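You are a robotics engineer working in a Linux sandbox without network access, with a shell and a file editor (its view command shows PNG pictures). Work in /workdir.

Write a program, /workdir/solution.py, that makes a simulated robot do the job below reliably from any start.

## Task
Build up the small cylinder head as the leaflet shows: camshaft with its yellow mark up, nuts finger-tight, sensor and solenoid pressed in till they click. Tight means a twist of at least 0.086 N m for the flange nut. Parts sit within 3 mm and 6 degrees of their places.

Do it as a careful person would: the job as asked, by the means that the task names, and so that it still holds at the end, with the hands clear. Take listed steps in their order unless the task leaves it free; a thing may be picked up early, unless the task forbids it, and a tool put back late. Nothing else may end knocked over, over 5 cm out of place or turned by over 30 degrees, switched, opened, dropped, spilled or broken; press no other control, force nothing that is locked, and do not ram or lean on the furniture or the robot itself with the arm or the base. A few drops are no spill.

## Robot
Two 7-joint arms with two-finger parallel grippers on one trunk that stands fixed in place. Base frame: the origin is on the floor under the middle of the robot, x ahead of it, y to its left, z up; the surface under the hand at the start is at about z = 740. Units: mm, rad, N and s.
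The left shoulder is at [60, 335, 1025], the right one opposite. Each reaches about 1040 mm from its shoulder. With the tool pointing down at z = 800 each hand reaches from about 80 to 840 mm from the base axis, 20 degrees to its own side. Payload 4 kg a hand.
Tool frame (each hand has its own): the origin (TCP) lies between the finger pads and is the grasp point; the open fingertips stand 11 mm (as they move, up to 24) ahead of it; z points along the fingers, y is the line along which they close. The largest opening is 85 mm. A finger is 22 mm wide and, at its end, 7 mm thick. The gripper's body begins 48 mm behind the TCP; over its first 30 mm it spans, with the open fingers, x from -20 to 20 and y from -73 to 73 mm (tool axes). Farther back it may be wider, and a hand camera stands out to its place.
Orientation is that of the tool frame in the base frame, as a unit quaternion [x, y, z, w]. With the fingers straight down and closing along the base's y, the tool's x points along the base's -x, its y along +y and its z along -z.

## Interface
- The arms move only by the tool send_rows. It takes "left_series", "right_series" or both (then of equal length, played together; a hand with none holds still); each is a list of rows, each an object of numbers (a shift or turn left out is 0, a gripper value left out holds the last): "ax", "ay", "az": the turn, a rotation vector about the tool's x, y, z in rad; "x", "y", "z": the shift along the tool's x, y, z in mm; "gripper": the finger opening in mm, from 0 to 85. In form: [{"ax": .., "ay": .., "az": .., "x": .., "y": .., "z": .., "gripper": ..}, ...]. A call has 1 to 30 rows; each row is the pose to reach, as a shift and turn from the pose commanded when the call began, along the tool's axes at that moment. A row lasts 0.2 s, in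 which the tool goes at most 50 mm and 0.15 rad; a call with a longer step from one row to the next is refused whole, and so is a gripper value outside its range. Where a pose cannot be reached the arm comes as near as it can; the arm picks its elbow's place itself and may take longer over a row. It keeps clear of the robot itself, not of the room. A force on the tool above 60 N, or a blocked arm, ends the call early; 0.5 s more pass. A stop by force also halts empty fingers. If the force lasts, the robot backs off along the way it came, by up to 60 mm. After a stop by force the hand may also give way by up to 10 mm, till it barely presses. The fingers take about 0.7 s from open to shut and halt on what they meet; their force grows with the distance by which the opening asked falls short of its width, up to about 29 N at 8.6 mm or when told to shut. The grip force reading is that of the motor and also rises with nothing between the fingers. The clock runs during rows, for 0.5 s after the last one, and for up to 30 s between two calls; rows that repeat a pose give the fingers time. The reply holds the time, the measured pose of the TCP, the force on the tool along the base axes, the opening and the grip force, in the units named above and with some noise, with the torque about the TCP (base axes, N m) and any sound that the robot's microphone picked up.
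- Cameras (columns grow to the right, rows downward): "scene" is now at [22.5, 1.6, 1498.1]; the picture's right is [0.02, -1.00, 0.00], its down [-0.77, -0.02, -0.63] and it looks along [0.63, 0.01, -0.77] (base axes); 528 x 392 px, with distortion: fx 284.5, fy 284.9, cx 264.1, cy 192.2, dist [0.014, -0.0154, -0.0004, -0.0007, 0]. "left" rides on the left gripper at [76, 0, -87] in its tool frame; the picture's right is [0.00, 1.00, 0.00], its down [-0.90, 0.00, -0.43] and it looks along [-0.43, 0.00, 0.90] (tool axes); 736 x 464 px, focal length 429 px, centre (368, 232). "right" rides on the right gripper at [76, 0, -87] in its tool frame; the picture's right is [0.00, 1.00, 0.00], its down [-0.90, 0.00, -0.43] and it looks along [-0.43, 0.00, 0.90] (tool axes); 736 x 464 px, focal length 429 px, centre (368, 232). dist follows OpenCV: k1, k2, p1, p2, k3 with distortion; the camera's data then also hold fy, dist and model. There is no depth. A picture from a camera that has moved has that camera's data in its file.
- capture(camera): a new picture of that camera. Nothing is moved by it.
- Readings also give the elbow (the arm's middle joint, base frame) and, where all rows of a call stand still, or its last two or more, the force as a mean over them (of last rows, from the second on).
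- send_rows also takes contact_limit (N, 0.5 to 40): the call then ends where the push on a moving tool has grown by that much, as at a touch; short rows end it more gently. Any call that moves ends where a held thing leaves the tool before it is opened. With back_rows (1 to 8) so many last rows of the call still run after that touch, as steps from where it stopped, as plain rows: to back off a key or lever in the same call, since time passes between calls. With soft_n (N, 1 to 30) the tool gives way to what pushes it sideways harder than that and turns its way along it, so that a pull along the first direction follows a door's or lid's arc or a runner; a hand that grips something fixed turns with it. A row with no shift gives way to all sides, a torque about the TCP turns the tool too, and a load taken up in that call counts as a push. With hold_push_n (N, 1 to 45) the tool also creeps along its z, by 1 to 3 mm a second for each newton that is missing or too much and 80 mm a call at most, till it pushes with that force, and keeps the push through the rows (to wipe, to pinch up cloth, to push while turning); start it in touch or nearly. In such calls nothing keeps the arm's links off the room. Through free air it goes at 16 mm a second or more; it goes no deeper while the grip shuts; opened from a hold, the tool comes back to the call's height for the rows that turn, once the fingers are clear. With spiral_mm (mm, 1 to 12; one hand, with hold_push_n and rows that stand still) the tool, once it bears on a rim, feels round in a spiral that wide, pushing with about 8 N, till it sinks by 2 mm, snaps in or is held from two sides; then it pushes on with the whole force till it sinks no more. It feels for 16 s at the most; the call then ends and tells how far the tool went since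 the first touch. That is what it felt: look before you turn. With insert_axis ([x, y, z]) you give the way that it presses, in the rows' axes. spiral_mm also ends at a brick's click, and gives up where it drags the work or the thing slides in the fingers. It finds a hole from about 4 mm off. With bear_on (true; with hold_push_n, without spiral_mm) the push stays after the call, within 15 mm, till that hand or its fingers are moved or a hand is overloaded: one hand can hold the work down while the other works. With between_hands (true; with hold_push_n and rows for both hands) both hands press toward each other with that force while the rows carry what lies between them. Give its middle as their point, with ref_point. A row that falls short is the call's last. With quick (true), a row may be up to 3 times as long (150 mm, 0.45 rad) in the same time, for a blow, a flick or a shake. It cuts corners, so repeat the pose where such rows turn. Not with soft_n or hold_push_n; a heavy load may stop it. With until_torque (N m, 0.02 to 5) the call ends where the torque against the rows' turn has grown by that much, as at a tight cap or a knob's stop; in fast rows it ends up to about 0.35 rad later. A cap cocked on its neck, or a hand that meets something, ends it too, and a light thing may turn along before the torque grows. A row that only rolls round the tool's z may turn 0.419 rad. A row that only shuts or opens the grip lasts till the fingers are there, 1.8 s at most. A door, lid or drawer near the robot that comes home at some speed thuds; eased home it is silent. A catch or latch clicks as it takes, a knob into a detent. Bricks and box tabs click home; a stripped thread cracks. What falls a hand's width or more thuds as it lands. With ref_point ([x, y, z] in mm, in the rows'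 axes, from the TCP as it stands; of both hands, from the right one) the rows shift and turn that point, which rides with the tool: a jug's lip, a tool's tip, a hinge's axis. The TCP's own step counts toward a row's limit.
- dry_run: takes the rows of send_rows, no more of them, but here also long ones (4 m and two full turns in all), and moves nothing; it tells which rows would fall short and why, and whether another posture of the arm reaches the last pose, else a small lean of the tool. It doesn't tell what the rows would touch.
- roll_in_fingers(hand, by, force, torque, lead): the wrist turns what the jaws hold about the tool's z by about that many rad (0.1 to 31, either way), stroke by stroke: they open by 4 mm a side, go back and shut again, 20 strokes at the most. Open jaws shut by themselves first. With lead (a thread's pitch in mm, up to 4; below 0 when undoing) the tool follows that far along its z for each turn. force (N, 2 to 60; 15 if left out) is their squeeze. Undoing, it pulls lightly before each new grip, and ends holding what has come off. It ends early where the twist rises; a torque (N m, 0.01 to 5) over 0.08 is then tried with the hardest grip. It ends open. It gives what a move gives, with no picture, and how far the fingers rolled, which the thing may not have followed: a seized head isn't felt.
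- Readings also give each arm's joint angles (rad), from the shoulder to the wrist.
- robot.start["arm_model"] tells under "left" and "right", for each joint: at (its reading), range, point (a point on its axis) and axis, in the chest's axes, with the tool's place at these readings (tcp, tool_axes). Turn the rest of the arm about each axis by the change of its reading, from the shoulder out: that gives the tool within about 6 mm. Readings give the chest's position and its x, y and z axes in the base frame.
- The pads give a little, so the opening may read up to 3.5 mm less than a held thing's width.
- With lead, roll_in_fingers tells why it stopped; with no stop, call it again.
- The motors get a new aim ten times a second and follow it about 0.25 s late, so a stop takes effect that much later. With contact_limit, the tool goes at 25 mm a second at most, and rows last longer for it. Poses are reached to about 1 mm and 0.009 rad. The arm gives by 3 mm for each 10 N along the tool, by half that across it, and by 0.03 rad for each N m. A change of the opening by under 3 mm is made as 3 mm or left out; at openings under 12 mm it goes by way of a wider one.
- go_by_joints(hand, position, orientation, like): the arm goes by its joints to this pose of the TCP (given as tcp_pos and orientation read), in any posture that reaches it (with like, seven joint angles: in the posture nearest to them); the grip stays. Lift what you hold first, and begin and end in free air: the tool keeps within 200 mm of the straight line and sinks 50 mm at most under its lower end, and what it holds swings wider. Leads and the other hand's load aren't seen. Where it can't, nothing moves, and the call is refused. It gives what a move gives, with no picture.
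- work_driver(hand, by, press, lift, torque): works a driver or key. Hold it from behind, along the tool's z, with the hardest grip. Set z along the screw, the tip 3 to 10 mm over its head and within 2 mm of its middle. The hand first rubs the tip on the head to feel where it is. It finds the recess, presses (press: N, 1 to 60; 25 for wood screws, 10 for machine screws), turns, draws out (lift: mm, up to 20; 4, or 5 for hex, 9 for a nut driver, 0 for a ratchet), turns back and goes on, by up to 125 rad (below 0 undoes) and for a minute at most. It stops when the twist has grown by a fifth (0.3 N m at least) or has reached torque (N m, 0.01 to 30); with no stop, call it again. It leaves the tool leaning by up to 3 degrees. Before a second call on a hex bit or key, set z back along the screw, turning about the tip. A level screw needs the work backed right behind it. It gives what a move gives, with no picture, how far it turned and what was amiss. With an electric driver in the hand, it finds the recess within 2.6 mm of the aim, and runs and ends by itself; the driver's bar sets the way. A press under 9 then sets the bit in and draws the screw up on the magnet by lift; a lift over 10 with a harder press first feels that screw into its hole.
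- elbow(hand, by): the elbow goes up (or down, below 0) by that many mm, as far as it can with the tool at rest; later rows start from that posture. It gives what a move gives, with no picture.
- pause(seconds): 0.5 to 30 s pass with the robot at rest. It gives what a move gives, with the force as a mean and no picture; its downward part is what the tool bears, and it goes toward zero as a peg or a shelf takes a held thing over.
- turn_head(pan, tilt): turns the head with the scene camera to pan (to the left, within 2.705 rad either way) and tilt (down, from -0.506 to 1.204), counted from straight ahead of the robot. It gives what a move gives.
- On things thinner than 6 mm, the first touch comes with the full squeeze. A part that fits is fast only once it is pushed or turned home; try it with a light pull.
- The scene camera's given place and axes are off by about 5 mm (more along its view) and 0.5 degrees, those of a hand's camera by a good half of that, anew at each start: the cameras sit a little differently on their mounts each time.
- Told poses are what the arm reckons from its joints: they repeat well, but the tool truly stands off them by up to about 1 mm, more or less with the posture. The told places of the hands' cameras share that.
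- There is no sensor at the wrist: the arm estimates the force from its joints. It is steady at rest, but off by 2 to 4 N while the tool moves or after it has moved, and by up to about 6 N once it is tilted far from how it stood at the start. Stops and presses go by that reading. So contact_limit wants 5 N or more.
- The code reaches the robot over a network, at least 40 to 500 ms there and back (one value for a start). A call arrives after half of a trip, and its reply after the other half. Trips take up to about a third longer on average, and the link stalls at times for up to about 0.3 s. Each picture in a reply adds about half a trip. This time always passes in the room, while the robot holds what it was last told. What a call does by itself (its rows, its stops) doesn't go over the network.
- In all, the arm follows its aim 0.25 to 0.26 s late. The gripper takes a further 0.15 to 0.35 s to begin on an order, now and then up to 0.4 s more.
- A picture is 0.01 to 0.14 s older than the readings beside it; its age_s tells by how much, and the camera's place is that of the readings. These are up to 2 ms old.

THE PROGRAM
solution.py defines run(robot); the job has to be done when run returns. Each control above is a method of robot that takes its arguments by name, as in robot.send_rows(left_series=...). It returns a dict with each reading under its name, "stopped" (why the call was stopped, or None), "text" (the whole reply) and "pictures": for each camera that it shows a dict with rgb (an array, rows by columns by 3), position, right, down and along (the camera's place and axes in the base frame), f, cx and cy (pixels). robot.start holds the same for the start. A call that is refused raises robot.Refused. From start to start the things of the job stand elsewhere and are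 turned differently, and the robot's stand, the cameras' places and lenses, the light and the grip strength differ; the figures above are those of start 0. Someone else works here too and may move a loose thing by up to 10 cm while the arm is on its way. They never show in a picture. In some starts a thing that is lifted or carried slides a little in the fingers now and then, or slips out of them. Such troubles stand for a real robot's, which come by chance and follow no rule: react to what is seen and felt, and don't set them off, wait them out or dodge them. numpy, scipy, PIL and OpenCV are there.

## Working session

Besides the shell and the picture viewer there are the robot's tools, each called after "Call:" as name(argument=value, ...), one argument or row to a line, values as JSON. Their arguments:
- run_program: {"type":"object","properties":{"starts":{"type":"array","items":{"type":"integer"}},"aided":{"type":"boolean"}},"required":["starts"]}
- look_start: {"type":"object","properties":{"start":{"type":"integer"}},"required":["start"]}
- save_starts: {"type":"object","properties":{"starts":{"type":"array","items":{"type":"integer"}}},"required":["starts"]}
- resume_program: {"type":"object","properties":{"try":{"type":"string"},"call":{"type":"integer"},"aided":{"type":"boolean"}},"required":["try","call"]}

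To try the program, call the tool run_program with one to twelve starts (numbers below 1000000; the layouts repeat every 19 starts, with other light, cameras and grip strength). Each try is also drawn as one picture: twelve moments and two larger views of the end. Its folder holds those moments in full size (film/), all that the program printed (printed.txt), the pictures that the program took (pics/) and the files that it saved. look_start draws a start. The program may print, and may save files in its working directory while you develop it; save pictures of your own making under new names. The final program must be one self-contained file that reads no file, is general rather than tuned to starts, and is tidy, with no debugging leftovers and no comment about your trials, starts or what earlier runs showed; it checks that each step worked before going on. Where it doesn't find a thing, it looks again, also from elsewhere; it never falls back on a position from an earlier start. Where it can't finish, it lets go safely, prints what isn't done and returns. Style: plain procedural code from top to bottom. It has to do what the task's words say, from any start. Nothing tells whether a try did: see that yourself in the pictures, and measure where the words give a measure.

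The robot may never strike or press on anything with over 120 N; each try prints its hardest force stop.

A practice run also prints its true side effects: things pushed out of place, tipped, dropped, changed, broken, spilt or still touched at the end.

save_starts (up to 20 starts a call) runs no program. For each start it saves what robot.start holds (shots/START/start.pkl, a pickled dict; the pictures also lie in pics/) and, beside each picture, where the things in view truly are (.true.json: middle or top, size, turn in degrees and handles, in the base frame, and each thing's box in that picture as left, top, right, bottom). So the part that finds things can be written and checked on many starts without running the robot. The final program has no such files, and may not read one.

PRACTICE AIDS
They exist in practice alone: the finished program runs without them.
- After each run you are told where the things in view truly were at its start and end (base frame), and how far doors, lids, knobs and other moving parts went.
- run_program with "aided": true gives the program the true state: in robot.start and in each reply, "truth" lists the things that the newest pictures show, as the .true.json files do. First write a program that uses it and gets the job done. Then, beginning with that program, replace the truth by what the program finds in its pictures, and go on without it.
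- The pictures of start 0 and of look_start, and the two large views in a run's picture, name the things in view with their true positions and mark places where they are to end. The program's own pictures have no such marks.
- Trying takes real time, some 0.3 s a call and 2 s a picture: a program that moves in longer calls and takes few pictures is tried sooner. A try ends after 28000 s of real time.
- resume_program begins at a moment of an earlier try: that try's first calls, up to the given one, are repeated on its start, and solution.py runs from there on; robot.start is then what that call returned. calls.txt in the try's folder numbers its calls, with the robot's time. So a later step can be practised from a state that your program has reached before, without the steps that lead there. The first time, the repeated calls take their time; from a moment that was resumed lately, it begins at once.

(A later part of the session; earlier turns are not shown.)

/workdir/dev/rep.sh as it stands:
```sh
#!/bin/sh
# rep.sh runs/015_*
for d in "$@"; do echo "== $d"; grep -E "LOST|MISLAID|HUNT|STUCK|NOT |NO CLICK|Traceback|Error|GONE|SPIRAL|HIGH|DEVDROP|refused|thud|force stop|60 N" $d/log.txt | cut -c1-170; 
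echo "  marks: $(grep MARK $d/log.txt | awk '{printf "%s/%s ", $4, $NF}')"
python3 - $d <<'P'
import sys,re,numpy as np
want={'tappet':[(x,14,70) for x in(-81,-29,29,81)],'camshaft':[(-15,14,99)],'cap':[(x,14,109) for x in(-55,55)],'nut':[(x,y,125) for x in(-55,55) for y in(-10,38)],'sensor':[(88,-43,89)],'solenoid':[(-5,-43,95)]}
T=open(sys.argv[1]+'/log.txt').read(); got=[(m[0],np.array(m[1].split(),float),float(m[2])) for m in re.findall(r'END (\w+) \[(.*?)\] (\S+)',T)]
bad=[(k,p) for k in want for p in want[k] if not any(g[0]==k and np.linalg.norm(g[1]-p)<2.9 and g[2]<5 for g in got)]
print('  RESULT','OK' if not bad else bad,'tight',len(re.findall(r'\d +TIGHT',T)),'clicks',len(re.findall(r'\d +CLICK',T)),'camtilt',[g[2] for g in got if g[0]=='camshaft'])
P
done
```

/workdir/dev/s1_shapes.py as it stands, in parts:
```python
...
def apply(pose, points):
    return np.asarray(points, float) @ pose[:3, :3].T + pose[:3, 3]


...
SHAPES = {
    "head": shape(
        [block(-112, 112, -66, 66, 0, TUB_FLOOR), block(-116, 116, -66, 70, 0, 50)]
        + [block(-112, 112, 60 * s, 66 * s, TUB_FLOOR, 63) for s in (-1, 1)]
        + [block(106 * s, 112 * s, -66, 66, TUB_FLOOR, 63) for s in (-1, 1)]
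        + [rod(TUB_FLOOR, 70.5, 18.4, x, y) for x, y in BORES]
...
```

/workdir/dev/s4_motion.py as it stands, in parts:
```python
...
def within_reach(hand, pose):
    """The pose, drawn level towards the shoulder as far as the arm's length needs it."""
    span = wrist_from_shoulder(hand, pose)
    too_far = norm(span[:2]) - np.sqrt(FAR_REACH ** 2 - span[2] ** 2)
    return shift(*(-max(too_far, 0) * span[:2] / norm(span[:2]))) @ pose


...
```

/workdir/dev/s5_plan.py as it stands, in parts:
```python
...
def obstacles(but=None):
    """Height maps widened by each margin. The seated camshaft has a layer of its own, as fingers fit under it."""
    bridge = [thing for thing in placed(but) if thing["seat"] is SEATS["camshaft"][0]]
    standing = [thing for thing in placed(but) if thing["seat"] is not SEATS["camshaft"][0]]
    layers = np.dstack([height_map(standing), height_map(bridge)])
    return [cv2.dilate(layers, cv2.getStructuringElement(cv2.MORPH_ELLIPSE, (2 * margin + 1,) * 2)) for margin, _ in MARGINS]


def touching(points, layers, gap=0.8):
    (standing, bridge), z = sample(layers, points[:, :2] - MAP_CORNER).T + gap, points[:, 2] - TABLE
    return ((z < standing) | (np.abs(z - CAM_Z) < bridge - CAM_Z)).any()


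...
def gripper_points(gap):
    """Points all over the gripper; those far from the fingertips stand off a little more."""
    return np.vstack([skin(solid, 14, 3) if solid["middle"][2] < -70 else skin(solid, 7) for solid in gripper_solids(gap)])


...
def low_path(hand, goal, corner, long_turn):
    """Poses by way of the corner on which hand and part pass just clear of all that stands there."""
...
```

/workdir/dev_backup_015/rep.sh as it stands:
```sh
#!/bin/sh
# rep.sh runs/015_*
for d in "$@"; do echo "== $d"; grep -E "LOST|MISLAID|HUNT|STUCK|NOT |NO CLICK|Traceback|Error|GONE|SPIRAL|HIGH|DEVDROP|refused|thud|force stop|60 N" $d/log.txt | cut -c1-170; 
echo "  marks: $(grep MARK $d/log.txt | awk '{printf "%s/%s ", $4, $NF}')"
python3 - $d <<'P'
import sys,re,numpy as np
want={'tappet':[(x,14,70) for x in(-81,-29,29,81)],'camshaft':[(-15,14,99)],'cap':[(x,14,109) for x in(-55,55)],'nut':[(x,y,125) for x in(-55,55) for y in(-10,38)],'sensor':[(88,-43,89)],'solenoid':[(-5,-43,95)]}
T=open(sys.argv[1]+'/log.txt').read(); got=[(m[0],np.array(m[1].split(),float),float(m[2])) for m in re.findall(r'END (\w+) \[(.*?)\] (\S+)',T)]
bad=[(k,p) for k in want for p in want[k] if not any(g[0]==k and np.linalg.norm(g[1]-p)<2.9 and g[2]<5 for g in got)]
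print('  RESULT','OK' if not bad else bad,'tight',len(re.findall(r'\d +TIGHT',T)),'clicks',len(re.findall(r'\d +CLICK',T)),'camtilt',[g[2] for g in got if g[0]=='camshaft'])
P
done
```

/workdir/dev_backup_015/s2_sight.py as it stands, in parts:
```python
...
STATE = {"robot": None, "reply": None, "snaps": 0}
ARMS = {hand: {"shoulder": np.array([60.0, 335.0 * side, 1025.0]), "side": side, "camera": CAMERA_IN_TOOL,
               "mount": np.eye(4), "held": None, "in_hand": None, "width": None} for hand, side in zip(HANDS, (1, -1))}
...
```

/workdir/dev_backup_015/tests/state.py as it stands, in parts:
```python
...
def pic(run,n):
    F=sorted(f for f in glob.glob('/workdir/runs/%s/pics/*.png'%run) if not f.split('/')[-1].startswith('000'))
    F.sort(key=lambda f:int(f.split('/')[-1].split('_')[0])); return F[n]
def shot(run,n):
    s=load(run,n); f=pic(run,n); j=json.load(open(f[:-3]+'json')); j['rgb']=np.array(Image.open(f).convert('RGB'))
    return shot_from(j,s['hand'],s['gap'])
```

```bash
cd /workdir; dev/rep.sh runs/016_start115 | tail -30; echo; awk '$1>3150' runs/016_start115/log.txt | cut -c1-200 | head -70
```

```text
 506.5 MISLAID tappet [480.36 19.65 755.82]
 559.8    HUNT tappet [476.71 22.78 751.94] 21 4 -> [477.09 22.53 752] [-0 -0 1] 0.65 true [477 22 752] tilt 0
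 844.0 DEVDROP camshaft 2 27 <[558.99 414.56 830.32] [86.53 -89.89 6.69]>
 847.7 LOST camshaft p=[587.3 403.8 828.7] F=[-1.2 -0.8 1.5] T=[0.12 -0.21 0.09] gap=32.5 gf=0.2 j7=-1.6
 849.1 MISLAID camshaft [588.44 411.85 814.6]
 880.9    HUNT camshaft [542.81 437.26 785.16] 21 4 -> [542.79 437.21 784.79] [0.16 -0.99 0] 0.61 true [543 437 785] tilt 36
1091.3 DEVDROP cap 22 23 <[452.49 163.49 885.23] [157.86 0.06 0]>
1095.4 LOST cap p=[452.6 164.7 906.9] F=[-0.6 -0.7 0.8] T=[0 -0.14 -0.09] gap=76.0 gf=0.0 j7=-0.501
1097.1 MISLAID cap [452.65 164.79 894.7]
1146.0    HUNT cap [439.26 183.99 815.22] 76 4 -> [452.35 163.38 848.88] [0 0 1] 0.65 true [452 163 849] tilt 0
1228.2 NOT TAKEN
1817.9 MISLAID nut [480.27 10.15 746.31]
1868.9    HUNT nut [479.15 9.82 745.99] 21 4 -> [478.88 9.57 746] [-0 -0 1] 0.73 true [479 10 746] tilt 0
2172.6    HUNT nut [647.11 -57.3 752] 21 4 -> [661.37 -56.91 749.07] [-0.1 0.95 -0.29] 0.18 true [545 100 865] tilt 0
2220.9    HUNT nut [667.11 -53.54 752] 21 4 -> [676.17 -68.87 754.65] [-0.39 -0.92 0.03] 0.23 true [545 100 865] tilt 0
2267.8    HUNT nut [478.88 9.57 760] 76 4 -> [499.18 83.26 763.98] [-0.33 -0.81 -0.49] 0.24 true [545 100 865] tilt 0
2314.5    HUNT nut [508.46 155.48 815.1] 76 4 -> [551.84 187.89 807.21] [-0.33 -0.82 -0.47] 0.41 true [563 144 865] tilt 0
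2381.1    HUNT nut [577.91 127.15 815.12] 76 4 -> [619.37 168.45 806.36] [0.4 0.92 -0.02] 0.35 true [563 144 865] tilt 0
2447.8    HUNT nut [439.02 183.8 815.07] 76 4 -> [473.52 236.58 800.93] [0.37 0.93 -0.03] 0.36 true [461 186 865] tilt 0
2518.6    HUNT nut [682.26 -109.69 755.4] 76 4 -> [676.18 -73.62 770.05] [-0.19 -0.64 0.75] 0.14 true [545 100 865] tilt 0
2571.9    HUNT nut [545.23 422.55 763.16] 76 4 -> [558.28 480.97 778.85] [0.16 -0.98 0.06] 0.36 true [545 100 865] tilt 0
2630.4    HUNT nut [658.31 -402.04 745.96] 21 4 -> [658.19 -402.47 746] [-0 -0 1] 0.71 true [658 -402 746] tilt 0
2943.0 DEVDROP solenoid 54 59 <[554.69 183.33 834.26] [-115.11 3.33 0.04]>
2946.8 LOST solenoid p=[539.9 205.3 894.3] F=[0.2 -0.6 0.4] T=[-0.11 -0.19 -0.08] gap=32.8 gf=0.1 j7=2.316
2948.0 MISLAID solenoid [531.37 193.91 875.34]
2995.5    HUNT solenoid [611.41 288.29 752.13] 21 4 -> [611.05 288.51 752.22] [-0.47 -0.88 -0.02] 0.5 true [611 288 752] tilt 92
3234.7 NOT PLACED
3295.9 STUCK the cylinder head was not found
  marks: 2.86/4 0.62/1 0.74/1 0.69/1 1.1/2 2.7/3 0.32/1 0.99/2 1.63/3 1.95/3 0.76/2 
  RESULT [('tappet', (-81, 14, 70)), ('tappet', (-29, 14, 70)), ('tappet', (29, 14, 70)), ('tappet', (81, 14, 70)), ('camshaft', (-15, 14, 99)), ('cap', (-55, 14, 109)), ('cap', (55, 14, 109)), ('nut', (-55, -10, 125)), ('nut', (-55, 38, 125)), ('nut', (55, -10, 125)), ('nut', (55, 38, 125)), ('sensor', (88, -43, 89)), ('solenoid', (-5, -43, 95))] tight 4 clicks 1 camtilt []

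3150.3    reply left None | heard: snap p=[530.1 194.5 893] F=[-5.3 0.4 19.5] T=[0.34 -0.25 0.18] gap=0.0 gf=28.6 j7=1.772
3150.3    pushed 20 [0.2 0.3 -1.2] p=[530.1 194.5 893] F=[-5.3 0.4 19.5] T=[0.34 -0.25 0.18] gap=0.0 gf=28.6 j7=1.772
3150.3    CLICK -0.28
3153.9       shot 197 left
3153.9    head <[-0.21 0.82 -0.12] [0.03 -0.01 -0]> 0.77
3153.9    inspect solenoid 1 [0.13 -0.11 0.59] 0.67 true [529 194 835] tilt 0
3158.7       shot 198 left
3158.7    MARK left 1.95 0.59 [-0.28 0.29 0.09] true [517 137 839] tilt 3
3171.3    settled <[0.42 -0.58 0.55] [-0.01 0 -0.02]>
3173.4    felt <[-0.08 1.16 0.04] [-0.01 -0.02 0.09]> p=[507.7 137.2 852.7] F=[0.6 -1.8 3] T=[0.06 0.05 0.08] gap=37.7 gf=0.1 j7=-0.515
3175.4    settled <[-0.61 -0.2 -0.24] [-0.01 -0.02 0.09]>
3176.7    shut p=[507.7 138.7 853.3] F=[0.6 -2 2.6] T=[0.23 0.2 0.03] gap=23.5 gf=39.1 j7=-0.513
3189.7       shot 199 left
3189.7    MARK left 0.76 0.57 [-0.26 0.22 0.06] true [517 137 839] tilt 2
3205.0       shot 200 right
3205.0    things sta[685 -108]0.33 sen[766 -26]0.63
3205.0 PLAN sensor 3.2 right seat
3213.9       shot 201 right
3213.9    hover [-0.44 -1.51 -0.17] <[0.11 0.48 1.5] [0.01 0.34 0.18]> 0.72
3217.6    settled <[0.2 0.52 0.06] [0.21 -0.02 -0.15]>
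3219.6    felt <[-0.27 -0.19 0.52] [0.21 -0.02 -0.15]> p=[751.6 -47.3 764.9] F=[1.1 0.7 -1.8] T=[0.15 0.04 0.14] gap=36.8 gf=0.0 j7=1.702
3220.7    settled <[-0.25 0.06 0.25] [-0.17 -0.02 0.13]>
3221.9    shut p=[751.6 -47.5 766.3] F=[0.8 1.5 -0.8] T=[0.19 0.05 0.04] gap=23.5 gf=38.5 j7=1.7
3224.4       shot 202 right
3224.4    held <[0.47 0.04 -0.02] [-0.45 0.12 -0.01]> 0.65 <[0.43 0.04 -0.16] [-0.45 0.14 -0.01]> 0.65
3224.4    bring over 3.08 31
3224.4    dry right hand would fall short: row 20, 21, 22, 23, 24 (row 20: joint 7 at its end (1 is at the shoulder); short by 4.0 mm and 0.035 rad; another posture of the arm reaches the last pose) 3
3224.4    dry every row is in reach -2.19
3224.4    carry 39 [630 310] top 0 worst inf
3234.7       shot 203 right
3234.7    held <[1.55 -0.43 -0.02] [0 0.23 0.24]> 0.17 <[4.07 0.1 -1.33] [-0.27 13.59 0.39]> 0.21
3234.7    head <[0.82 1.51 -0.06] [0.25 -0 0]> 0.08
3234.7 NOT PLACED
3234.7    bring over 0.27 38
3234.7    dry every row is in reach 0.73
3234.7    carry 22 [410 90] top 122.77 worst 1.44
3245.0    reply right stopped in row 12 (right hand): the force on the tool changed by as much as was asked |  p=[526.7 3.3 773.7] F=[1.8 0.3 1.8] T=[-0.08 0.38 -0.08] gap=23.5 gf=39.0 j7=2.285
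3245.0    felt <[6.9 0.04 -5.11] [-0 0 0]> p=[526.7 3.3 773.7] F=[1.8 0.3 1.8] T=[-0.08 0.38 -0.08] gap=23.5 gf=39.0 j7=2.285
3261.6       shot 204 left
3261.6    things
3261.6    head <[-3.98 -11.78 0.11] [-0.65 -0 0]> 0.1
3265.2       shot 205 left
3265.2    things
3280.1       shot 206 right
3280.1    things
3289.3       shot 207 left
3289.3    things
3295.9       shot 208 left
3295.9    things
3295.9 STUCK the cylinder head was not found
```

```bash
cd /workdir; for s in 116 117 118 119 120 122 123 124 125 126; do dev/rep.sh runs/016_start$s | grep -E "==|RESULT|HIGH|STUCK|NOT |NO CLICK|Error|force stop|60 N|GONE" | cut -c1-140; grep -c DRAGGED runs/016_start$s/log.txt; done
```

```text
== runs/016_start116
2393.6 NOT TAKEN
  RESULT OK tight 4 clicks 2 camtilt [0.0]
0
== runs/016_start117
2076.2 NOT TAKEN
  RESULT OK tight 4 clicks 2 camtilt [2.0]
0
== runs/016_start118
 298.3 NOT TAKEN
  RESULT OK tight 4 clicks 2 camtilt [1.0]
0
== runs/016_start119
 505.0 NOT TAKEN
  RESULT OK tight 4 clicks 2 camtilt [1.0]
0
== runs/016_start120
 240.2 NOT TAKEN
2313.2 NOT TAKEN
  RESULT OK tight 4 clicks 2 camtilt [2.0]
0
== runs/016_start122
 229.2 NOT TAKEN
 246.8 GONE tappet [516.91 -76.94 751.86]
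  RESULT OK tight 4 clicks 2 camtilt [2.0]
3
== runs/016_start123
 243.4 NOT PLACED
1090.4 NOT TAKEN
  RESULT OK tight 4 clicks 2 camtilt [1.0]
0
== runs/016_start124
2630.2 NOT PLACED
2785.8 NOT TAKEN
  RESULT OK tight 4 clicks 2 camtilt [0.0]
0
== runs/016_start125
1684.1 NOT TAKEN
  RESULT OK tight 4 clicks 2 camtilt [1.0]
0
== runs/016_start126
  RESULT OK tight 4 clicks 2 camtilt [1.0]
0
```

```bash
cd /workdir; ls runs/016_start115 runs/016_start115/film; cat runs/016_start115/printed.txt; grep -n "" runs/016_start115/calls.txt | awk -F'[ :]+' '1' | tail -45 | cut -c1-220; cat dev/tests/state.py; cat dev/moved.py
```

```text
runs/016_start115:
calls.txt
film
film.png
log.txt
pics
printed.txt
shots.pkl
solution.py

runs/016_start115/film:
00_0s.png
01_64s.png
02_158s.png
03_254s.png
04_422s.png
05_673s.png
06_1032s.png
07_1270s.png
08_1614s.png
09_2067s.png
10_2837s.png
11_3304s.png
   0.0 DEVDROP todo {'camshaft': ['start'], 'tappet': ['head'], 'cap': ['None', 'head'], 'solenoid': ['head']}
Stopped: the cylinder head was not found. Not done: sensor.
1083:1083 3204.0 s go_by_joints
1084:1084 3205.0 s send_rows
1085:1085 3205.1 s capture
1086:1086 3206.6 s send_rows
1087:1087 3212.2 s go_by_joints
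1088:1088 3213.9 s send_rows
1089:1089 3214.0 s capture
1090:1090 3215.4 s send_rows
1091:1091 3216.5 s send_rows
1092:1092 3217.6 s send_rows
1093:1093 3219.6 s send_rows
1094:1094 3220.7 s send_rows
1095:1095 3221.9 s send_rows
1096:1096 3224.4 s send_rows
1097:1097 3224.6 s capture
1098:1098 3225.2 s dry_run
1099:1099 3225.4 s dry_run
1100:1100 3225.5 s dry_run
1101:1101 3225.6 s dry_run
1102:1102 3230.7 s send_rows
1103:1103 3234.7 s send_rows
1104:1104 3234.8 s capture
1105:1105 3235.5 s dry_run
1106:1106 3235.7 s dry_run
1107:1107 3240.7 s send_rows
1108:1108 3241.9 s send_rows
1109:1109 3245.0 s send_rows
1110:1110 3246.2 s send_rows
1111:1111 3248.1 s send_rows
1112:1112 3249.7 s send_rows
1113:1113 3256.9 s go_by_joints
1114:1114 3261.6 s go_by_joints
1115:1115 3261.7 s capture
1116:1116 3265.2 s go_by_joints
1117:1117 3265.3 s capture
1118:1118 3272.0 s go_by_joints
1119:1119 3278.4 s go_by_joints
1120:1120 3280.1 s send_rows
1121:1121 3280.2 s capture
1122:1122 3286.9 s go_by_joints
1123:1123 3289.3 s go_by_joints
1124:1124 3289.4 s capture
1125:1125 3295.9 s go_by_joints
1126:1126 3296.0 s capture
1127:1127 3303.5 s go_by_joints
import sys,pickle,numpy as np,json,glob
sys.path.insert(0,'/workdir')
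import solution as S
from solution import *
from PIL import Image
def load(run,n):
    L=pickle.load(open('/workdir/runs/%s/shots.pkl'%run,'rb')); s=L[n]
    THINGS[:]=s['things']
    for t in THINGS:
        if t['seat'] is not None: t['seat']=min(SEATS[t['kind']],key=lambda q:norm(q-t['seat']))
    for h in HANDS: ARMS[h].update(s['arms'][h])
    BARE[:]=np.unpackbits(s['bare'])[:BARE.size].reshape(BARE.shape)
    return s
def pic(run,n):
    F=sorted(f for f in glob.glob('/workdir/runs/%s/pics/*.png'%run) if not f.split('/')[-1].startswith('000'))
    F.sort(key=lambda f:int(f.split('/')[-1].split('_')[0])); return F[n]
def shot(run,n):
    s=load(run,n); f=pic(run,n); j=json.load(open(f[:-3]+'json')); j['rgb']=np.array(Image.open(f).convert('RGB'))
    return shot_from(j,s['hand'],s['gap'])
import pickle,sys,numpy as np
L=pickle.load(open(sys.argv[1]+'/shots.pkl','rb'))
for name in sys.argv[2:]:
    last=None
    for i,s in enumerate(L):
        for t in s['truth'] or []:
            if name in t['name']:
                if last is None or np.linalg.norm(np.subtract(t['centre'],last))>3: print(name,'shot',i,'t',round(s['time']),'prev',round(pt) if last else 0,t['centre'],t['yaw'],t['tilt']); last=t['centre']
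                pt=s['time']
```

```bash
cd /workdir; python3 dev/moved.py runs/016_start115 head; python3 dev/moved.py runs/016_start123 head; cat > /tmp/a.py <<'E'
import sys; sys.path.insert(0,'/workdir/dev/tests')
from state import *
r='016_start115'
ims=[Image.open(pic(r,n)).convert('RGB') for n in (199,203,204,205)]
W=Image.new('RGB',(1472,928))
for i,m in enumerate(ims): W.paste(m,(736*(i%2),464*(i//2)))
W.save('/tmp/a.png')
E
python3 /tmp/a.py; awk '$1>215 && $1<300' runs/016_start123/log.txt | cut -c1-220
```

```text
head shot 0 t 19 prev 0 [508.0, 156.0, 804.0] 158.0 0
head shot 203 t 3235 prev 3224 [410.0, 174.0, 804.0] 178.0 0
head shot 0 t 18 prev 0 [502.0, 241.0, 804.0] 99.0 0
head shot 29 t 243 prev 233 [490.0, 240.0, 804.0] 96.0 0
 221.6       shot 27 right
 221.6    hover [-0.66 -0.03 0.15] <[-0.66 -0.03 0.15] [0 0 -0]> 0.6
 225.1    settled <[-0.04 -0.11 0.54] [0.08 0.16 -0.49]>
 227.1    felt <[0.06 -0.61 0.14] [0.17 0 -0]> p=[681.1 -222.6 779.1] F=[0 1 0.6] T=[-0.03 0.03 -0.1] gap=44.5 gf=0.0 j7=1.213
 229.1    settled <[-0.24 -0.31 -0.36] [0.17 0 -0]>
 230.6    shut p=[681.2 -223.1 779.5] F=[-1.2 1.2 -2.5] T=[-0.09 -0.24 -0.04] gap=29.7 gf=31.7 j7=1.213
 233.2       shot 28 right
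 233.2    held <[0.41 -0.05 -0.08] [-0 -0.2 -0.08]> 0.77 <[0.24 -0.05 0.15] [-0 -0.34 -0.08]> 0.76
 233.2    bring over 3.57 44
 233.2    dry every row is in reach -0.16
 233.2    carry 40 [600 240] top 21.3 worst inf
 243.4       shot 29 right
 243.4    held <[0.02 -0.05 -0.12] [-0 -0.41 0.08]> 0.72 <[0.14 -0.06 -0.31] [-0 -0.41 0.08]> 0.74
 243.4    head <[-0.97 3.43 -0.03] [-0.11 -0 -0]> 0.1
 243.4 NOT PLACED
 243.4    bring over 0.01 44
 243.4    dry every row is in reach -0.1
 243.4    carry 19 [510 80] top 105.95 worst 2.15
 253.5    felt <[-0.4 0.1 -2.11] [0.09 -0.18 -0.14]> p=[470.3 -0.6 779.2] F=[-1.3 1.6 3.8] T=[-0.23 -0.04 -0.11] gap=29.7 gf=31.7 j7=0.876
 256.7 MISLAID tappet [470.14 0.39 752.02]
 270.6       shot 30 left
 270.6    things
 270.6    head <[0.22 12.48 0.34] [-0.66 0.01 0]> 0.24
 274.6       shot 31 left
 274.6    things hea[490 241]0.78
 279.0       shot 32 left
 279.0    things
 279.0    head <[-0.32 0.79 -0.14] [0.02 -0.02 -0.01]> 0.84
 283.2       shot 33 left
 283.2    things tap[471 0]0.66 nut[494 -95]0.77 nut[555 -91]0.74 nut[652 132]0.64 nut[611 23]0.52
 294.4       shot 34 left
```

View /tmp/a.png

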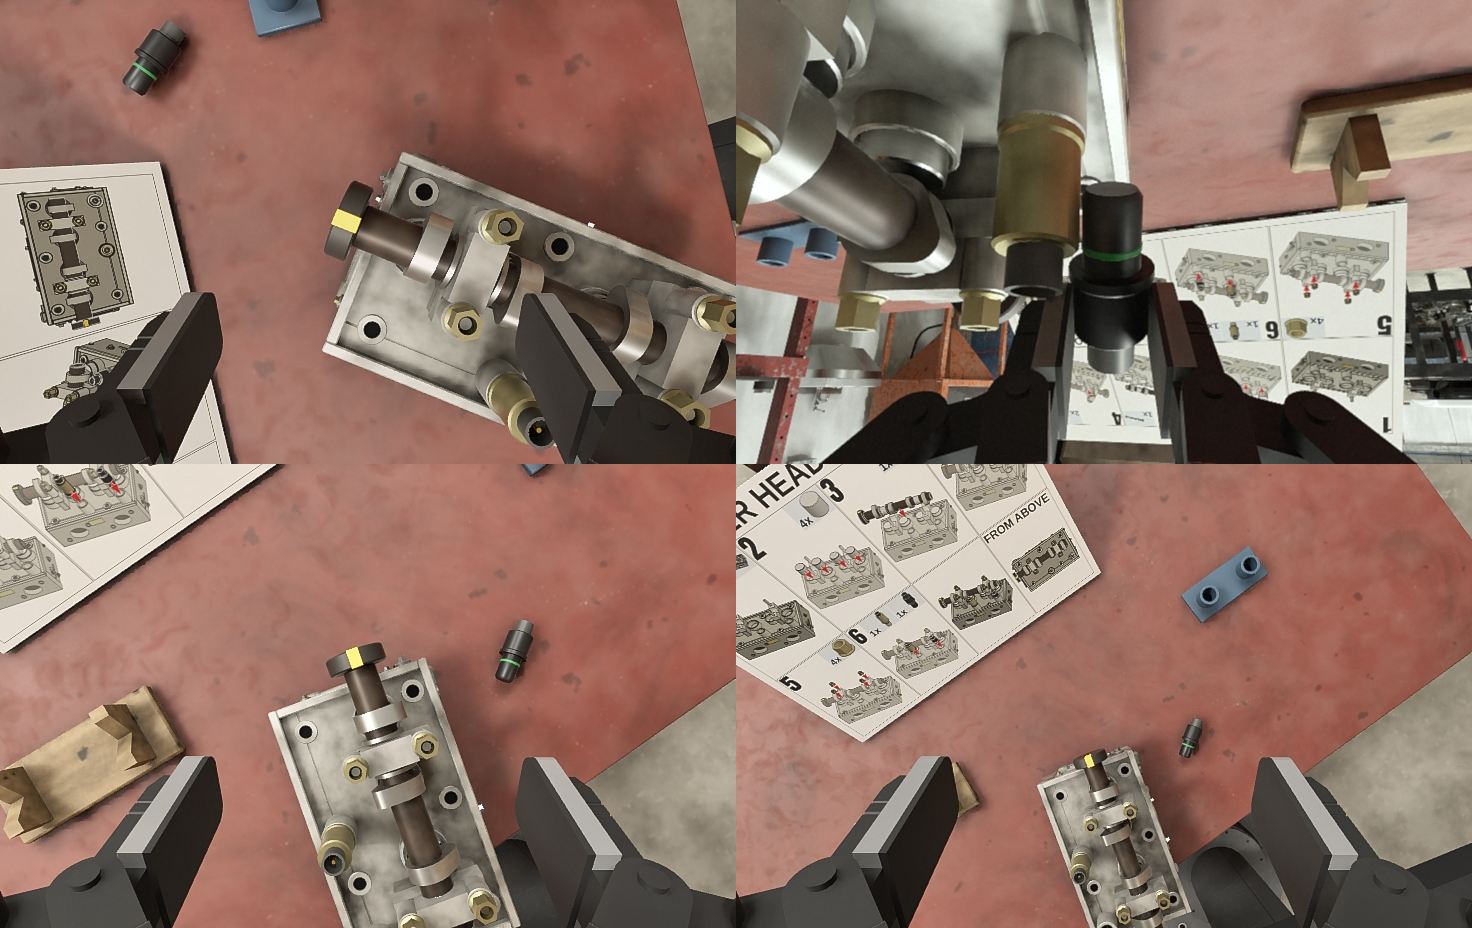

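```bash
cd /workdir; grep -c "worst inf" runs/01[456]*/log.txt; cat > /tmp/a.py <<'E'
import sys; sys.path.insert(0,'/workdir/dev/tests')
from state import *
for r,n,corner in (('016_start115',202,(630,310)),('016_start123',28,(600,240))):
    a=shot(r,n+1); goal=a['tool']; b=shot(r,n); start=b['tool']; hand=b['hand']
    STATE['reply']={'time':0,hand+'_tcp_pos':start[:3,3],hand+'_orientation':Rotation.from_matrix(start[:3,:3]).as_quat()}
    maps=obstacles()
    for lt in (0,1):
        P=low_path(hand,goal,np.array(corner,float),lt)
        arm=ARMS[hand]
        points = np.vstack([gripper_points(arm["width"]), apply(arm["in_hand"], SHAPES[arm["held"]["kind"]]["points"])])
        print(r,lt,len(P),' '.join('%d%s'%(norm(within_reach(hand,p)[:3,3]-p[:3,3]),'*' if touching(apply(within_reach(hand,p),points),maps[0]) else '') for p in P))
E
python3 /tmp/a.py
```

```text
runs/014_start103/log.txt:1
runs/014_start108/log.txt:0
runs/014_start109/log.txt:1
runs/014_start111/log.txt:0
runs/015_start100/log.txt:0
runs/015_start101/log.txt:3
runs/015_start102/log.txt:1
runs/015_start104/log.txt:0
runs/015_start105/log.txt:0
runs/015_start106/log.txt:0
runs/015_start107/log.txt:0
runs/015_start110/log.txt:0
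runs/015_start112/log.txt:0
runs/015_start113/log.txt:1
runs/015_start114/log.txt:0
runs/015_start206/log.txt:1
runs/016_start115/log.txt:2
runs/016_start116/log.txt:0
runs/016_start117/log.txt:1
runs/016_start118/log.txt:2
runs/016_start119/log.txt:0
runs/016_start120/log.txt:3
runs/016_start121/log.txt:3
runs/016_start122/log.txt:1
runs/016_start123/log.txt:2
runs/016_start124/log.txt:0
runs/016_start125/log.txt:0
runs/016_start126/log.txt:3
016_start115 0 40 0 0 0 0 0 0 0 0 0 0 0 0 8 23* 37* 51* 62* 76* 89* 101* 113* 124* 134* 144* 148* 133* 117* 100* 82* 63* 43* 23 3 0 0 0 0 0 0 0
016_start115 1 46 0 0 0 0 0 0 0 0 0 0 0 0 0 0 8 29 47* 63* 77* 87* 96* 103* 107* 110* 109* 107* 103* 98 84 59 33 6 0 0 0 0 0 0 0 0 0 0 0 0 0 0
016_start123 0 40 0 0 0 0 0 0 0 0 0 0 0 0 0 0 0 0 0 0 0 0 0 0 1 9 18* 26* 35* 45* 55* 67* 64* 49* 35* 25* 11 0 0 0 0* 0*
016_start123 1 61 0 0 0 0 0 0 0 0 0 0 0 0 0 0 0 0 0 0 0 0 0 0 0 0 0 0 0 0 0 0 0 0 0 0 2 10 15 20 25* 28* 31* 37* 42* 48* 53* 62* 71 70* 61* 51* 43* 38* 31* 22* 13 1 0 0 0 0* 0*
```

```bash
cd /workdir; awk '$1>2560 && $1<2665' runs/016_start124/log.txt | grep -v " shot " | cut -c1-200; python3 dev/moved.py runs/016_start119 rest; grep -E "DEVDROP" runs/016_start119/log.txt | cut -c1-100
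```

```text
2561.3    settled <[-0.12 0.3 -0.44] [0.13 0.1 -0.11]>
2562.7    shut p=[571.2 -87.1 768.2] F=[-1.1 -0.5 -0.2] T=[0.35 -0.17 0.27] gap=24.4 gf=34.8 j7=0.993
2565.2    bring over 0.38 38
2565.2    dry every row is in reach 2.42
2565.2    carry 27 [500 -80] top 12.63 worst 0
2577.8    reply right stopped in row 15 (right hand): the force on the tool changed by as much as was asked |  p=[414.4 -72.4 768.2] F=[-0.7 -0.8 1.6] T=[0.01 -0.24 0.08] gap=24.4 gf=35.3 j7=-0.731
2577.8    felt <[-1.03 -0.26 -2.93] [-0 0 0]> p=[414.4 -72.4 768.2] F=[-0.7 -0.8 1.6] T=[0.01 -0.24 0.08] gap=24.4 gf=35.3 j7=-0.731
2588.0    things sta[618 -155]0.37 sol[409 -74]0.37
2588.0 PLAN solenoid 0.49 left seat
2604.6    hover [-0.05 3.1 -0.38] <[0.33 -2.68 1.56] [0.02 -0.57 1.13]> 0.6
2608.6    settled <[0.2 0.96 -0.14] [-0.06 -0.49 -0.2]>
2610.9    felt <[0.53 -0.99 0.23] [-0.13 0.23 0.02]> p=[394.1 -60.6 766.6] F=[-0.3 0.8 1.6] T=[0.15 0.16 -0.21] gap=36.8 gf=0.1 j7=-2.693
2613.1    settled <[0.07 0.37 0.47] [0.11 -0.09 0.1]>
2614.6    shut p=[393.3 -61.6 766] F=[-0.1 0.6 1.1] T=[0.26 0.12 -0.27] gap=24.0 gf=34.1 j7=-2.681
2617.1    held <[0.64 -0.04 -0.01] [0.48 0.34 0.01]> 0.63 <[0.61 -0.04 -0.14] [0.48 0.28 0]> 0.63
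2617.1    bring over 0.28 38
2617.1    dry every row is in reach -1.67
2617.1    carry 37 [420 300] top 7.12 worst 0.27
2625.1 DEVDROP solenoid 34 37 <[562.24 169.27 841.67] [-122.69 0.03 -0.01]>
2628.9 LOST solenoid p=[569.6 181.1 893.9] F=[0.6 1.3 0.5] T=[-0.28 -0.06 0.22] gap=32.9 gf=0.3 j7=-1.26
2630.2 NOT PLACED
2630.2    bring over 0.44 38
2630.2    dry every row is in reach 1.09
2630.2    carry 21 [560 20] top 123.24 worst 0.82
2634.2    reply left stopped in row 14 (left hand): the held thing left the tool | heard: thud p=[560.4 26.8 876.6] F=[0.9 0.5 1.1] T=[0.21 0.09 -0.1] gap=0.0 gf=27.7 j7=-1.536
2634.2 LOST solenoid p=[560.4 26.8 876.6] F=[0.9 0.5 1.1] T=[0.21 0.09 -0.1] gap=0.0 gf=27.7 j7=-1.536
2635.2 MISLAID solenoid [567.95 29.97 855.11]
2642.8    things
2642.8    head <[0.02 -0.07 -0.01] [-0.05 -0 0.01]> 0.83
2645.2    things sta[616 -155]0.63 sol[527 5]0.28
rest shot 1 t 26 prev 0 [579.0, 401.0, 763.0] -88.0 0
rest shot 79 t 1021 prev 1008 [565.0, 400.0, 763.0] -92.0 0
1007.5 DEVDROP camshaft 3 31 <[552.72 381.99 826.3] [93.22 -89.88 -2.72]>
1179.4 DEVDROP cap 23 24 <[575.15 192.71 884.99] [69.46 -0.04 -0.06]>
2023.2 DEVDROP nut 25 30 <[567.51 49.46 879.01] [-95.05 -0.02 0.04]>
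2721.1 DEVDROP sensor 10 27 <[398.09 -66.38 782.18] [89.27 56.34 0.17]>
```

```bash
cd /workdir; grep -E "DRAGGED|DEVDROP|HUNT|PLAN|LOST" runs/016_start122/log.txt | cut -c1-190; for d in runs/01[456]*; do python3 dev/moved.py $d head rest stand leaflet | grep -v "prev 0" | sed "s|^|$d |"; done
```

```text
  99.4 PLAN tappet 2 right seat
 145.1 PLAN tappet 2.05 right seat
 196.9 PLAN tappet 2.14 left seat
 267.5 PLAN tappet 2.02 left seat
 337.6 PLAN tappet 4.38 right seat
 400.9 PLAN camshaft 0.17 left seat
 426.6 DEVDROP camshaft 11 33 <[502.09 157.59 819.24] [71.04 -89.75 -28.98]>
 430.6 LOST camshaft p=[491.4 134.1 862.9] F=[-1.4 -0.7 -0.4] T=[0.06 -0.06 -0.06] gap=32.5 gf=0.1 j7=-1.452
 476.2    HUNT camshaft [525.47 193.85 752] 21 4 -> [520.35 186.8 764.46] [-0.55 -0.83 -0.08] 0.52 true [521 187 764] tilt 30
 515.0 PLAN camshaft 6.55 left <[420 280 740] [120 0 0]> 23 [-123.41 5.73 0] [0.55 0]
 602.9    HUNT camshaft [427.91 279.48 752] 21 4 -> [425.95 282.83 758.77] [-0.51 0.86 -0.03] 0.55 true [426 283 758] tilt 10
 641.1 PLAN camshaft 1.15 left seat
 704.0 PLAN cap 0.61 left seat
 764.0 PLAN cap 0.82 left seat
 836.9 PLAN nut 2 right seat
1090.5 PLAN nut 2.32 right seat
1115.5 DEVDROP nut 21 22 <[572.32 87.69 883.85] [-174.09 -0.06 -0.04]>
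1119.7 LOST nut p=[571.3 86.8 911.9] F=[-0.7 -0.3 0.7] T=[0.26 -0.3 0.01] gap=22.1 gf=0.1 j7=-0.682
1175.5    HUNT nut [596.57 394.3 752] 21 4 -> [593.06 382.24 748.11] [-0.3 0.87 -0.39] 0.24 true [573 87 872] tilt 0
1225.4    HUNT nut [653.33 -95.64 752] 21 4 -> [665.39 -80.16 799.25] [-0.31 0.8 0.51] 0.35 true [618 -128 746] tilt 0
1288.8    HUNT nut [600.63 119.96 813.84] 76 4 -> [572.54 86.49 872.86] [0 -0 1] 0.59 true [573 87 872] tilt 0
1333.1 PLAN nut 2.7 left seat
1807.2 PLAN nut 4.72 right seat
2126.1 PLAN sensor 4.46 right <[480 10 740] [120 0 0]> 25 [-153.5 -28.65 -0] [0 0]
2189.4 PLAN sensor 0.41 left seat
2217.8 DEVDROP sensor 27 29 <[635.73 147.26 841.09] [-113.99 0.02 -0.15]>
2221.8 LOST sensor p=[641.5 160 893.4] F=[-1.2 -2.5 1] T=[0.4 -0.04 -0.2] gap=33.3 gf=0.1 j7=1.621
2276.3    HUNT sensor [639.99 251.85 752] 21 4 -> [630.45 254.64 759.65] [-0 0 -1] 0.23 true [640 116 810] tilt 93
2335.9    HUNT sensor [587.91 385.82 752] 21 4 -> [589.85 375.28 750.85] [-0.26 -0.42 0.87] 0.14 true [640 116 810] tilt 93
2392.4    HUNT sensor [720.17 454.27 752] 21 4 -> [735.43 445.03 755.43] [-0.61 0.15 0.78] 0 true [640 116 810] tilt 93
2443.2    HUNT sensor [600.29 119.69 814.13] 76 4 -> [640.04 115.09 810.3] [0.87 -0.49 -0.05] 0.44 true [640 116 810] tilt 93
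2514.2    HUNT sensor [627.18 49.68 813.97] 76 4 -> [640.07 115.12 810.32] [0.87 -0.49 -0.04] 0.44 true [640 116 810] tilt 93
2587.3    HUNT sensor [654.08 -20.34 813.81] 76 4 -> [714.73 -26.5 786.34] [0.55 -0.23 -0.8] 0.23 true [640 116 810] tilt 93
2660.1    HUNT sensor [585.06 293.96 762.9] 76 4 -> [627.16 252.67 758.8] [0.13 0.08 0.99] 0.2 true [640 116 810] tilt 93
2733.3    HUNT sensor [760.97 -237.59 755.28] 76 4 -> [767.09 -273.12 752.16] [-0 0 1] 0.23 true [640 116 810] tilt 93
2774.8 PLAN solenoid 4.76 right <[480 0 740] [120 0 0]> 25 [-78.94 14.32 -0] [0 0]
2840.9 PLAN solenoid 1.09 left seat
2967.4    DRAGGED [-6.18 6.54 0] [-5.33 4.63 0.47] [45 5.73 0] p=[640.1 125.1 848] F=[-1.6 -1.4 5.8] T=[0.05 -0.18 -0.14] gap=0.0 gf=32.1 j7=1.737
3019.2    HUNT sensor [645.39 235.15 752] 21 4 -> [636.41 238.81 750.15] [-0.46 0.29 0.84] 0.19 true [640 114 810] tilt 93
3080.9    HUNT sensor [722.91 453.16 752] 21 4 -> [738.41 441.73 752.58] [-0.89 -0.13 -0.44] 0 true [640 114 810] tilt 93
3134.1    HUNT sensor [587.19 385.8 752] 21 4 -> [588.27 377.57 754.01] [0.32 -0.92 0.22] 0.14 true [640 114 810] tilt 93
3192.9    HUNT sensor [737.54 437.56 752] 21 4 -> [740.49 427.89 755.86] [-0.4 -0.54 0.74] 0.01 true [640 114 810] tilt 93
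3244.7    HUNT sensor [601.23 119.01 814.87] 76 4 -> [639.74 113.35 810.32] [0.86 -0.51 -0.04] 0.45 true [640 114 810] tilt 93
3315.6    HUNT sensor [627.95 48.93 814.78] 76 4 -> [639.98 113.32 810.31] [0.86 -0.51 -0.05] 0.44 true [640 114 810] tilt 93
3389.1    HUNT sensor [654.68 -21.15 814.68] 76 4 -> [714.59 -25.5 787.15] [0.58 -0.17 -0.8] 0.26 true [640 114 810] tilt 93
3464.1    HUNT sensor [585.06 293.96 762.9] 76 4 -> [627.19 252.78 759] [0.13 0.08 0.99] 0.2 true [640 114 810] tilt 93
3537.2    HUNT sensor [760.97 -237.59 755.28] 76 4 -> [766.85 -273.34 752.94] [-0.01 0.08 1] 0.23 true [640 114 810] tilt 93
3592.5    DRAGGED [-3.21 8.41 0] [-1.94 7.85 -0.72] [-150 -5.73 0] p=[644.4 125 846.8] F=[1.7 -0.8 6.8] T=[0.01 0.23 -0.36] gap=0.0 gf=25.9 j7=-0.202
3649.3    HUNT sensor [645.56 234.65 752] 21 4 -> [636.47 238.26 749.56] [-0.46 0.28 0.84] 0.17 true [640 113 810] tilt 93
3708.6    HUNT sensor [723.12 453.43 752] 21 4 -> [741.51 444.5 755.47] [0.45 -0.34 -0.83] 0 true [640 113 810] tilt 93
3762.5    HUNT sensor [587.97 385.6 752] 21 4 -> [587.96 375.83 755.42] [-0.91 -0.31 -0.28] 0.13 true [640 113 810] tilt 93
3815.5    HUNT sensor [601.23 119.01 814.87] 76 4 -> [640.14 112.88 810.32] [0.86 -0.52 -0.04] 0.45 true [640 113 810] tilt 93
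3867.8    DRAGGED [-3.21 8.41 0] [-1.49 7.35 0.07] [-165 -5.73 0] p=[646 122.2 847.6] F=[-0.6 0 6.2] T=[-0.16 0.07 -0.04] gap=0.0 gf=31.7 j7=-0.845
3914.5    HUNT sensor [645.64 234.5 752] 21 4 -> [636.73 240.75 750.01] [-0.32 0.73 0.61] 0.18 true [642 116 810] tilt 93
3976.1    HUNT sensor [723.31 450.68 752] 21 4 -> [741.4 444.89 755.61] [0.46 -0.32 -0.83] 0 true [642 116 810] tilt 93
4029.3    HUNT sensor [589.89 386.65 752] 21 4 -> [589.44 375.21 751.49] [-0.26 -0.43 0.87] 0.14 true [642 116 810] tilt 93
4086.4    HUNT sensor [734.1 437.03 752] 21 4 -> [752.07 445.26 755.91] [-0.14 -0.26 -0.95] 0.01 true [642 116 810] tilt 93
4136.3    HUNT sensor [601.23 119.01 814.87] 76 4 -> [642.24 115.37 810.33] [0.86 -0.51 -0.04] 0.42 true [642 116 810] tilt 93
4207.5    HUNT sensor [627.95 48.93 814.78] 76 4 -> [642.28 115.51 810.32] [0.86 -0.51 -0.04] 0.44 true [642 116 810] tilt 93
4280.5    HUNT sensor [654.68 -21.15 814.68] 76 4 -> [713.9 -26.4 788.75] [0.56 -0.18 -0.81] 0.28 true [642 116 810] tilt 93
4353.3    HUNT sensor [585.06 293.96 762.9] 76 4 -> [628.82 252.75 757.44] [-0.16 -0.08 -0.98] 0.18 true [642 116 810] tilt 93
4426.6    HUNT sensor [760.97 -237.59 755.28] 76 4 -> [766.94 -273.34 752.48] [-0 0 1] 0.23 true [642 116 810] tilt 93
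4474.1 PLAN sensor 22.05 left <[480 -10 740] [120 0 0]> 57 [-105.65 28.65 0] [0.16 0]
4534.9 PLAN sensor 0.41 left seat
runs/016_start115 head shot 203 t 3235 prev 3224 [410.0, 174.0, 804.0] 178.0 0
runs/016_start119 rest shot 79 t 1021 prev 1008 [565.0, 400.0, 763.0] -92.0 0
runs/016_start121 stand shot 126 t 1559 prev 1512 [611.0, -204.0, 755.0] -102.0 0
runs/016_start121 stand shot 290 t 4126 prev 4076 [611.0, -173.0, 755.0] -102.0 0
runs/016_start121 leaflet shot 115 t 1335 prev 1302 [908.0, 26.0, 849.0] -100.0 0
runs/016_start122 rest shot 42 t 439 prev 424 [592.0, 300.0, 763.0] -71.0 0
runs/016_start123 head shot 29 t 243 prev 233 [490.0, 240.0, 804.0] 96.0 0
```

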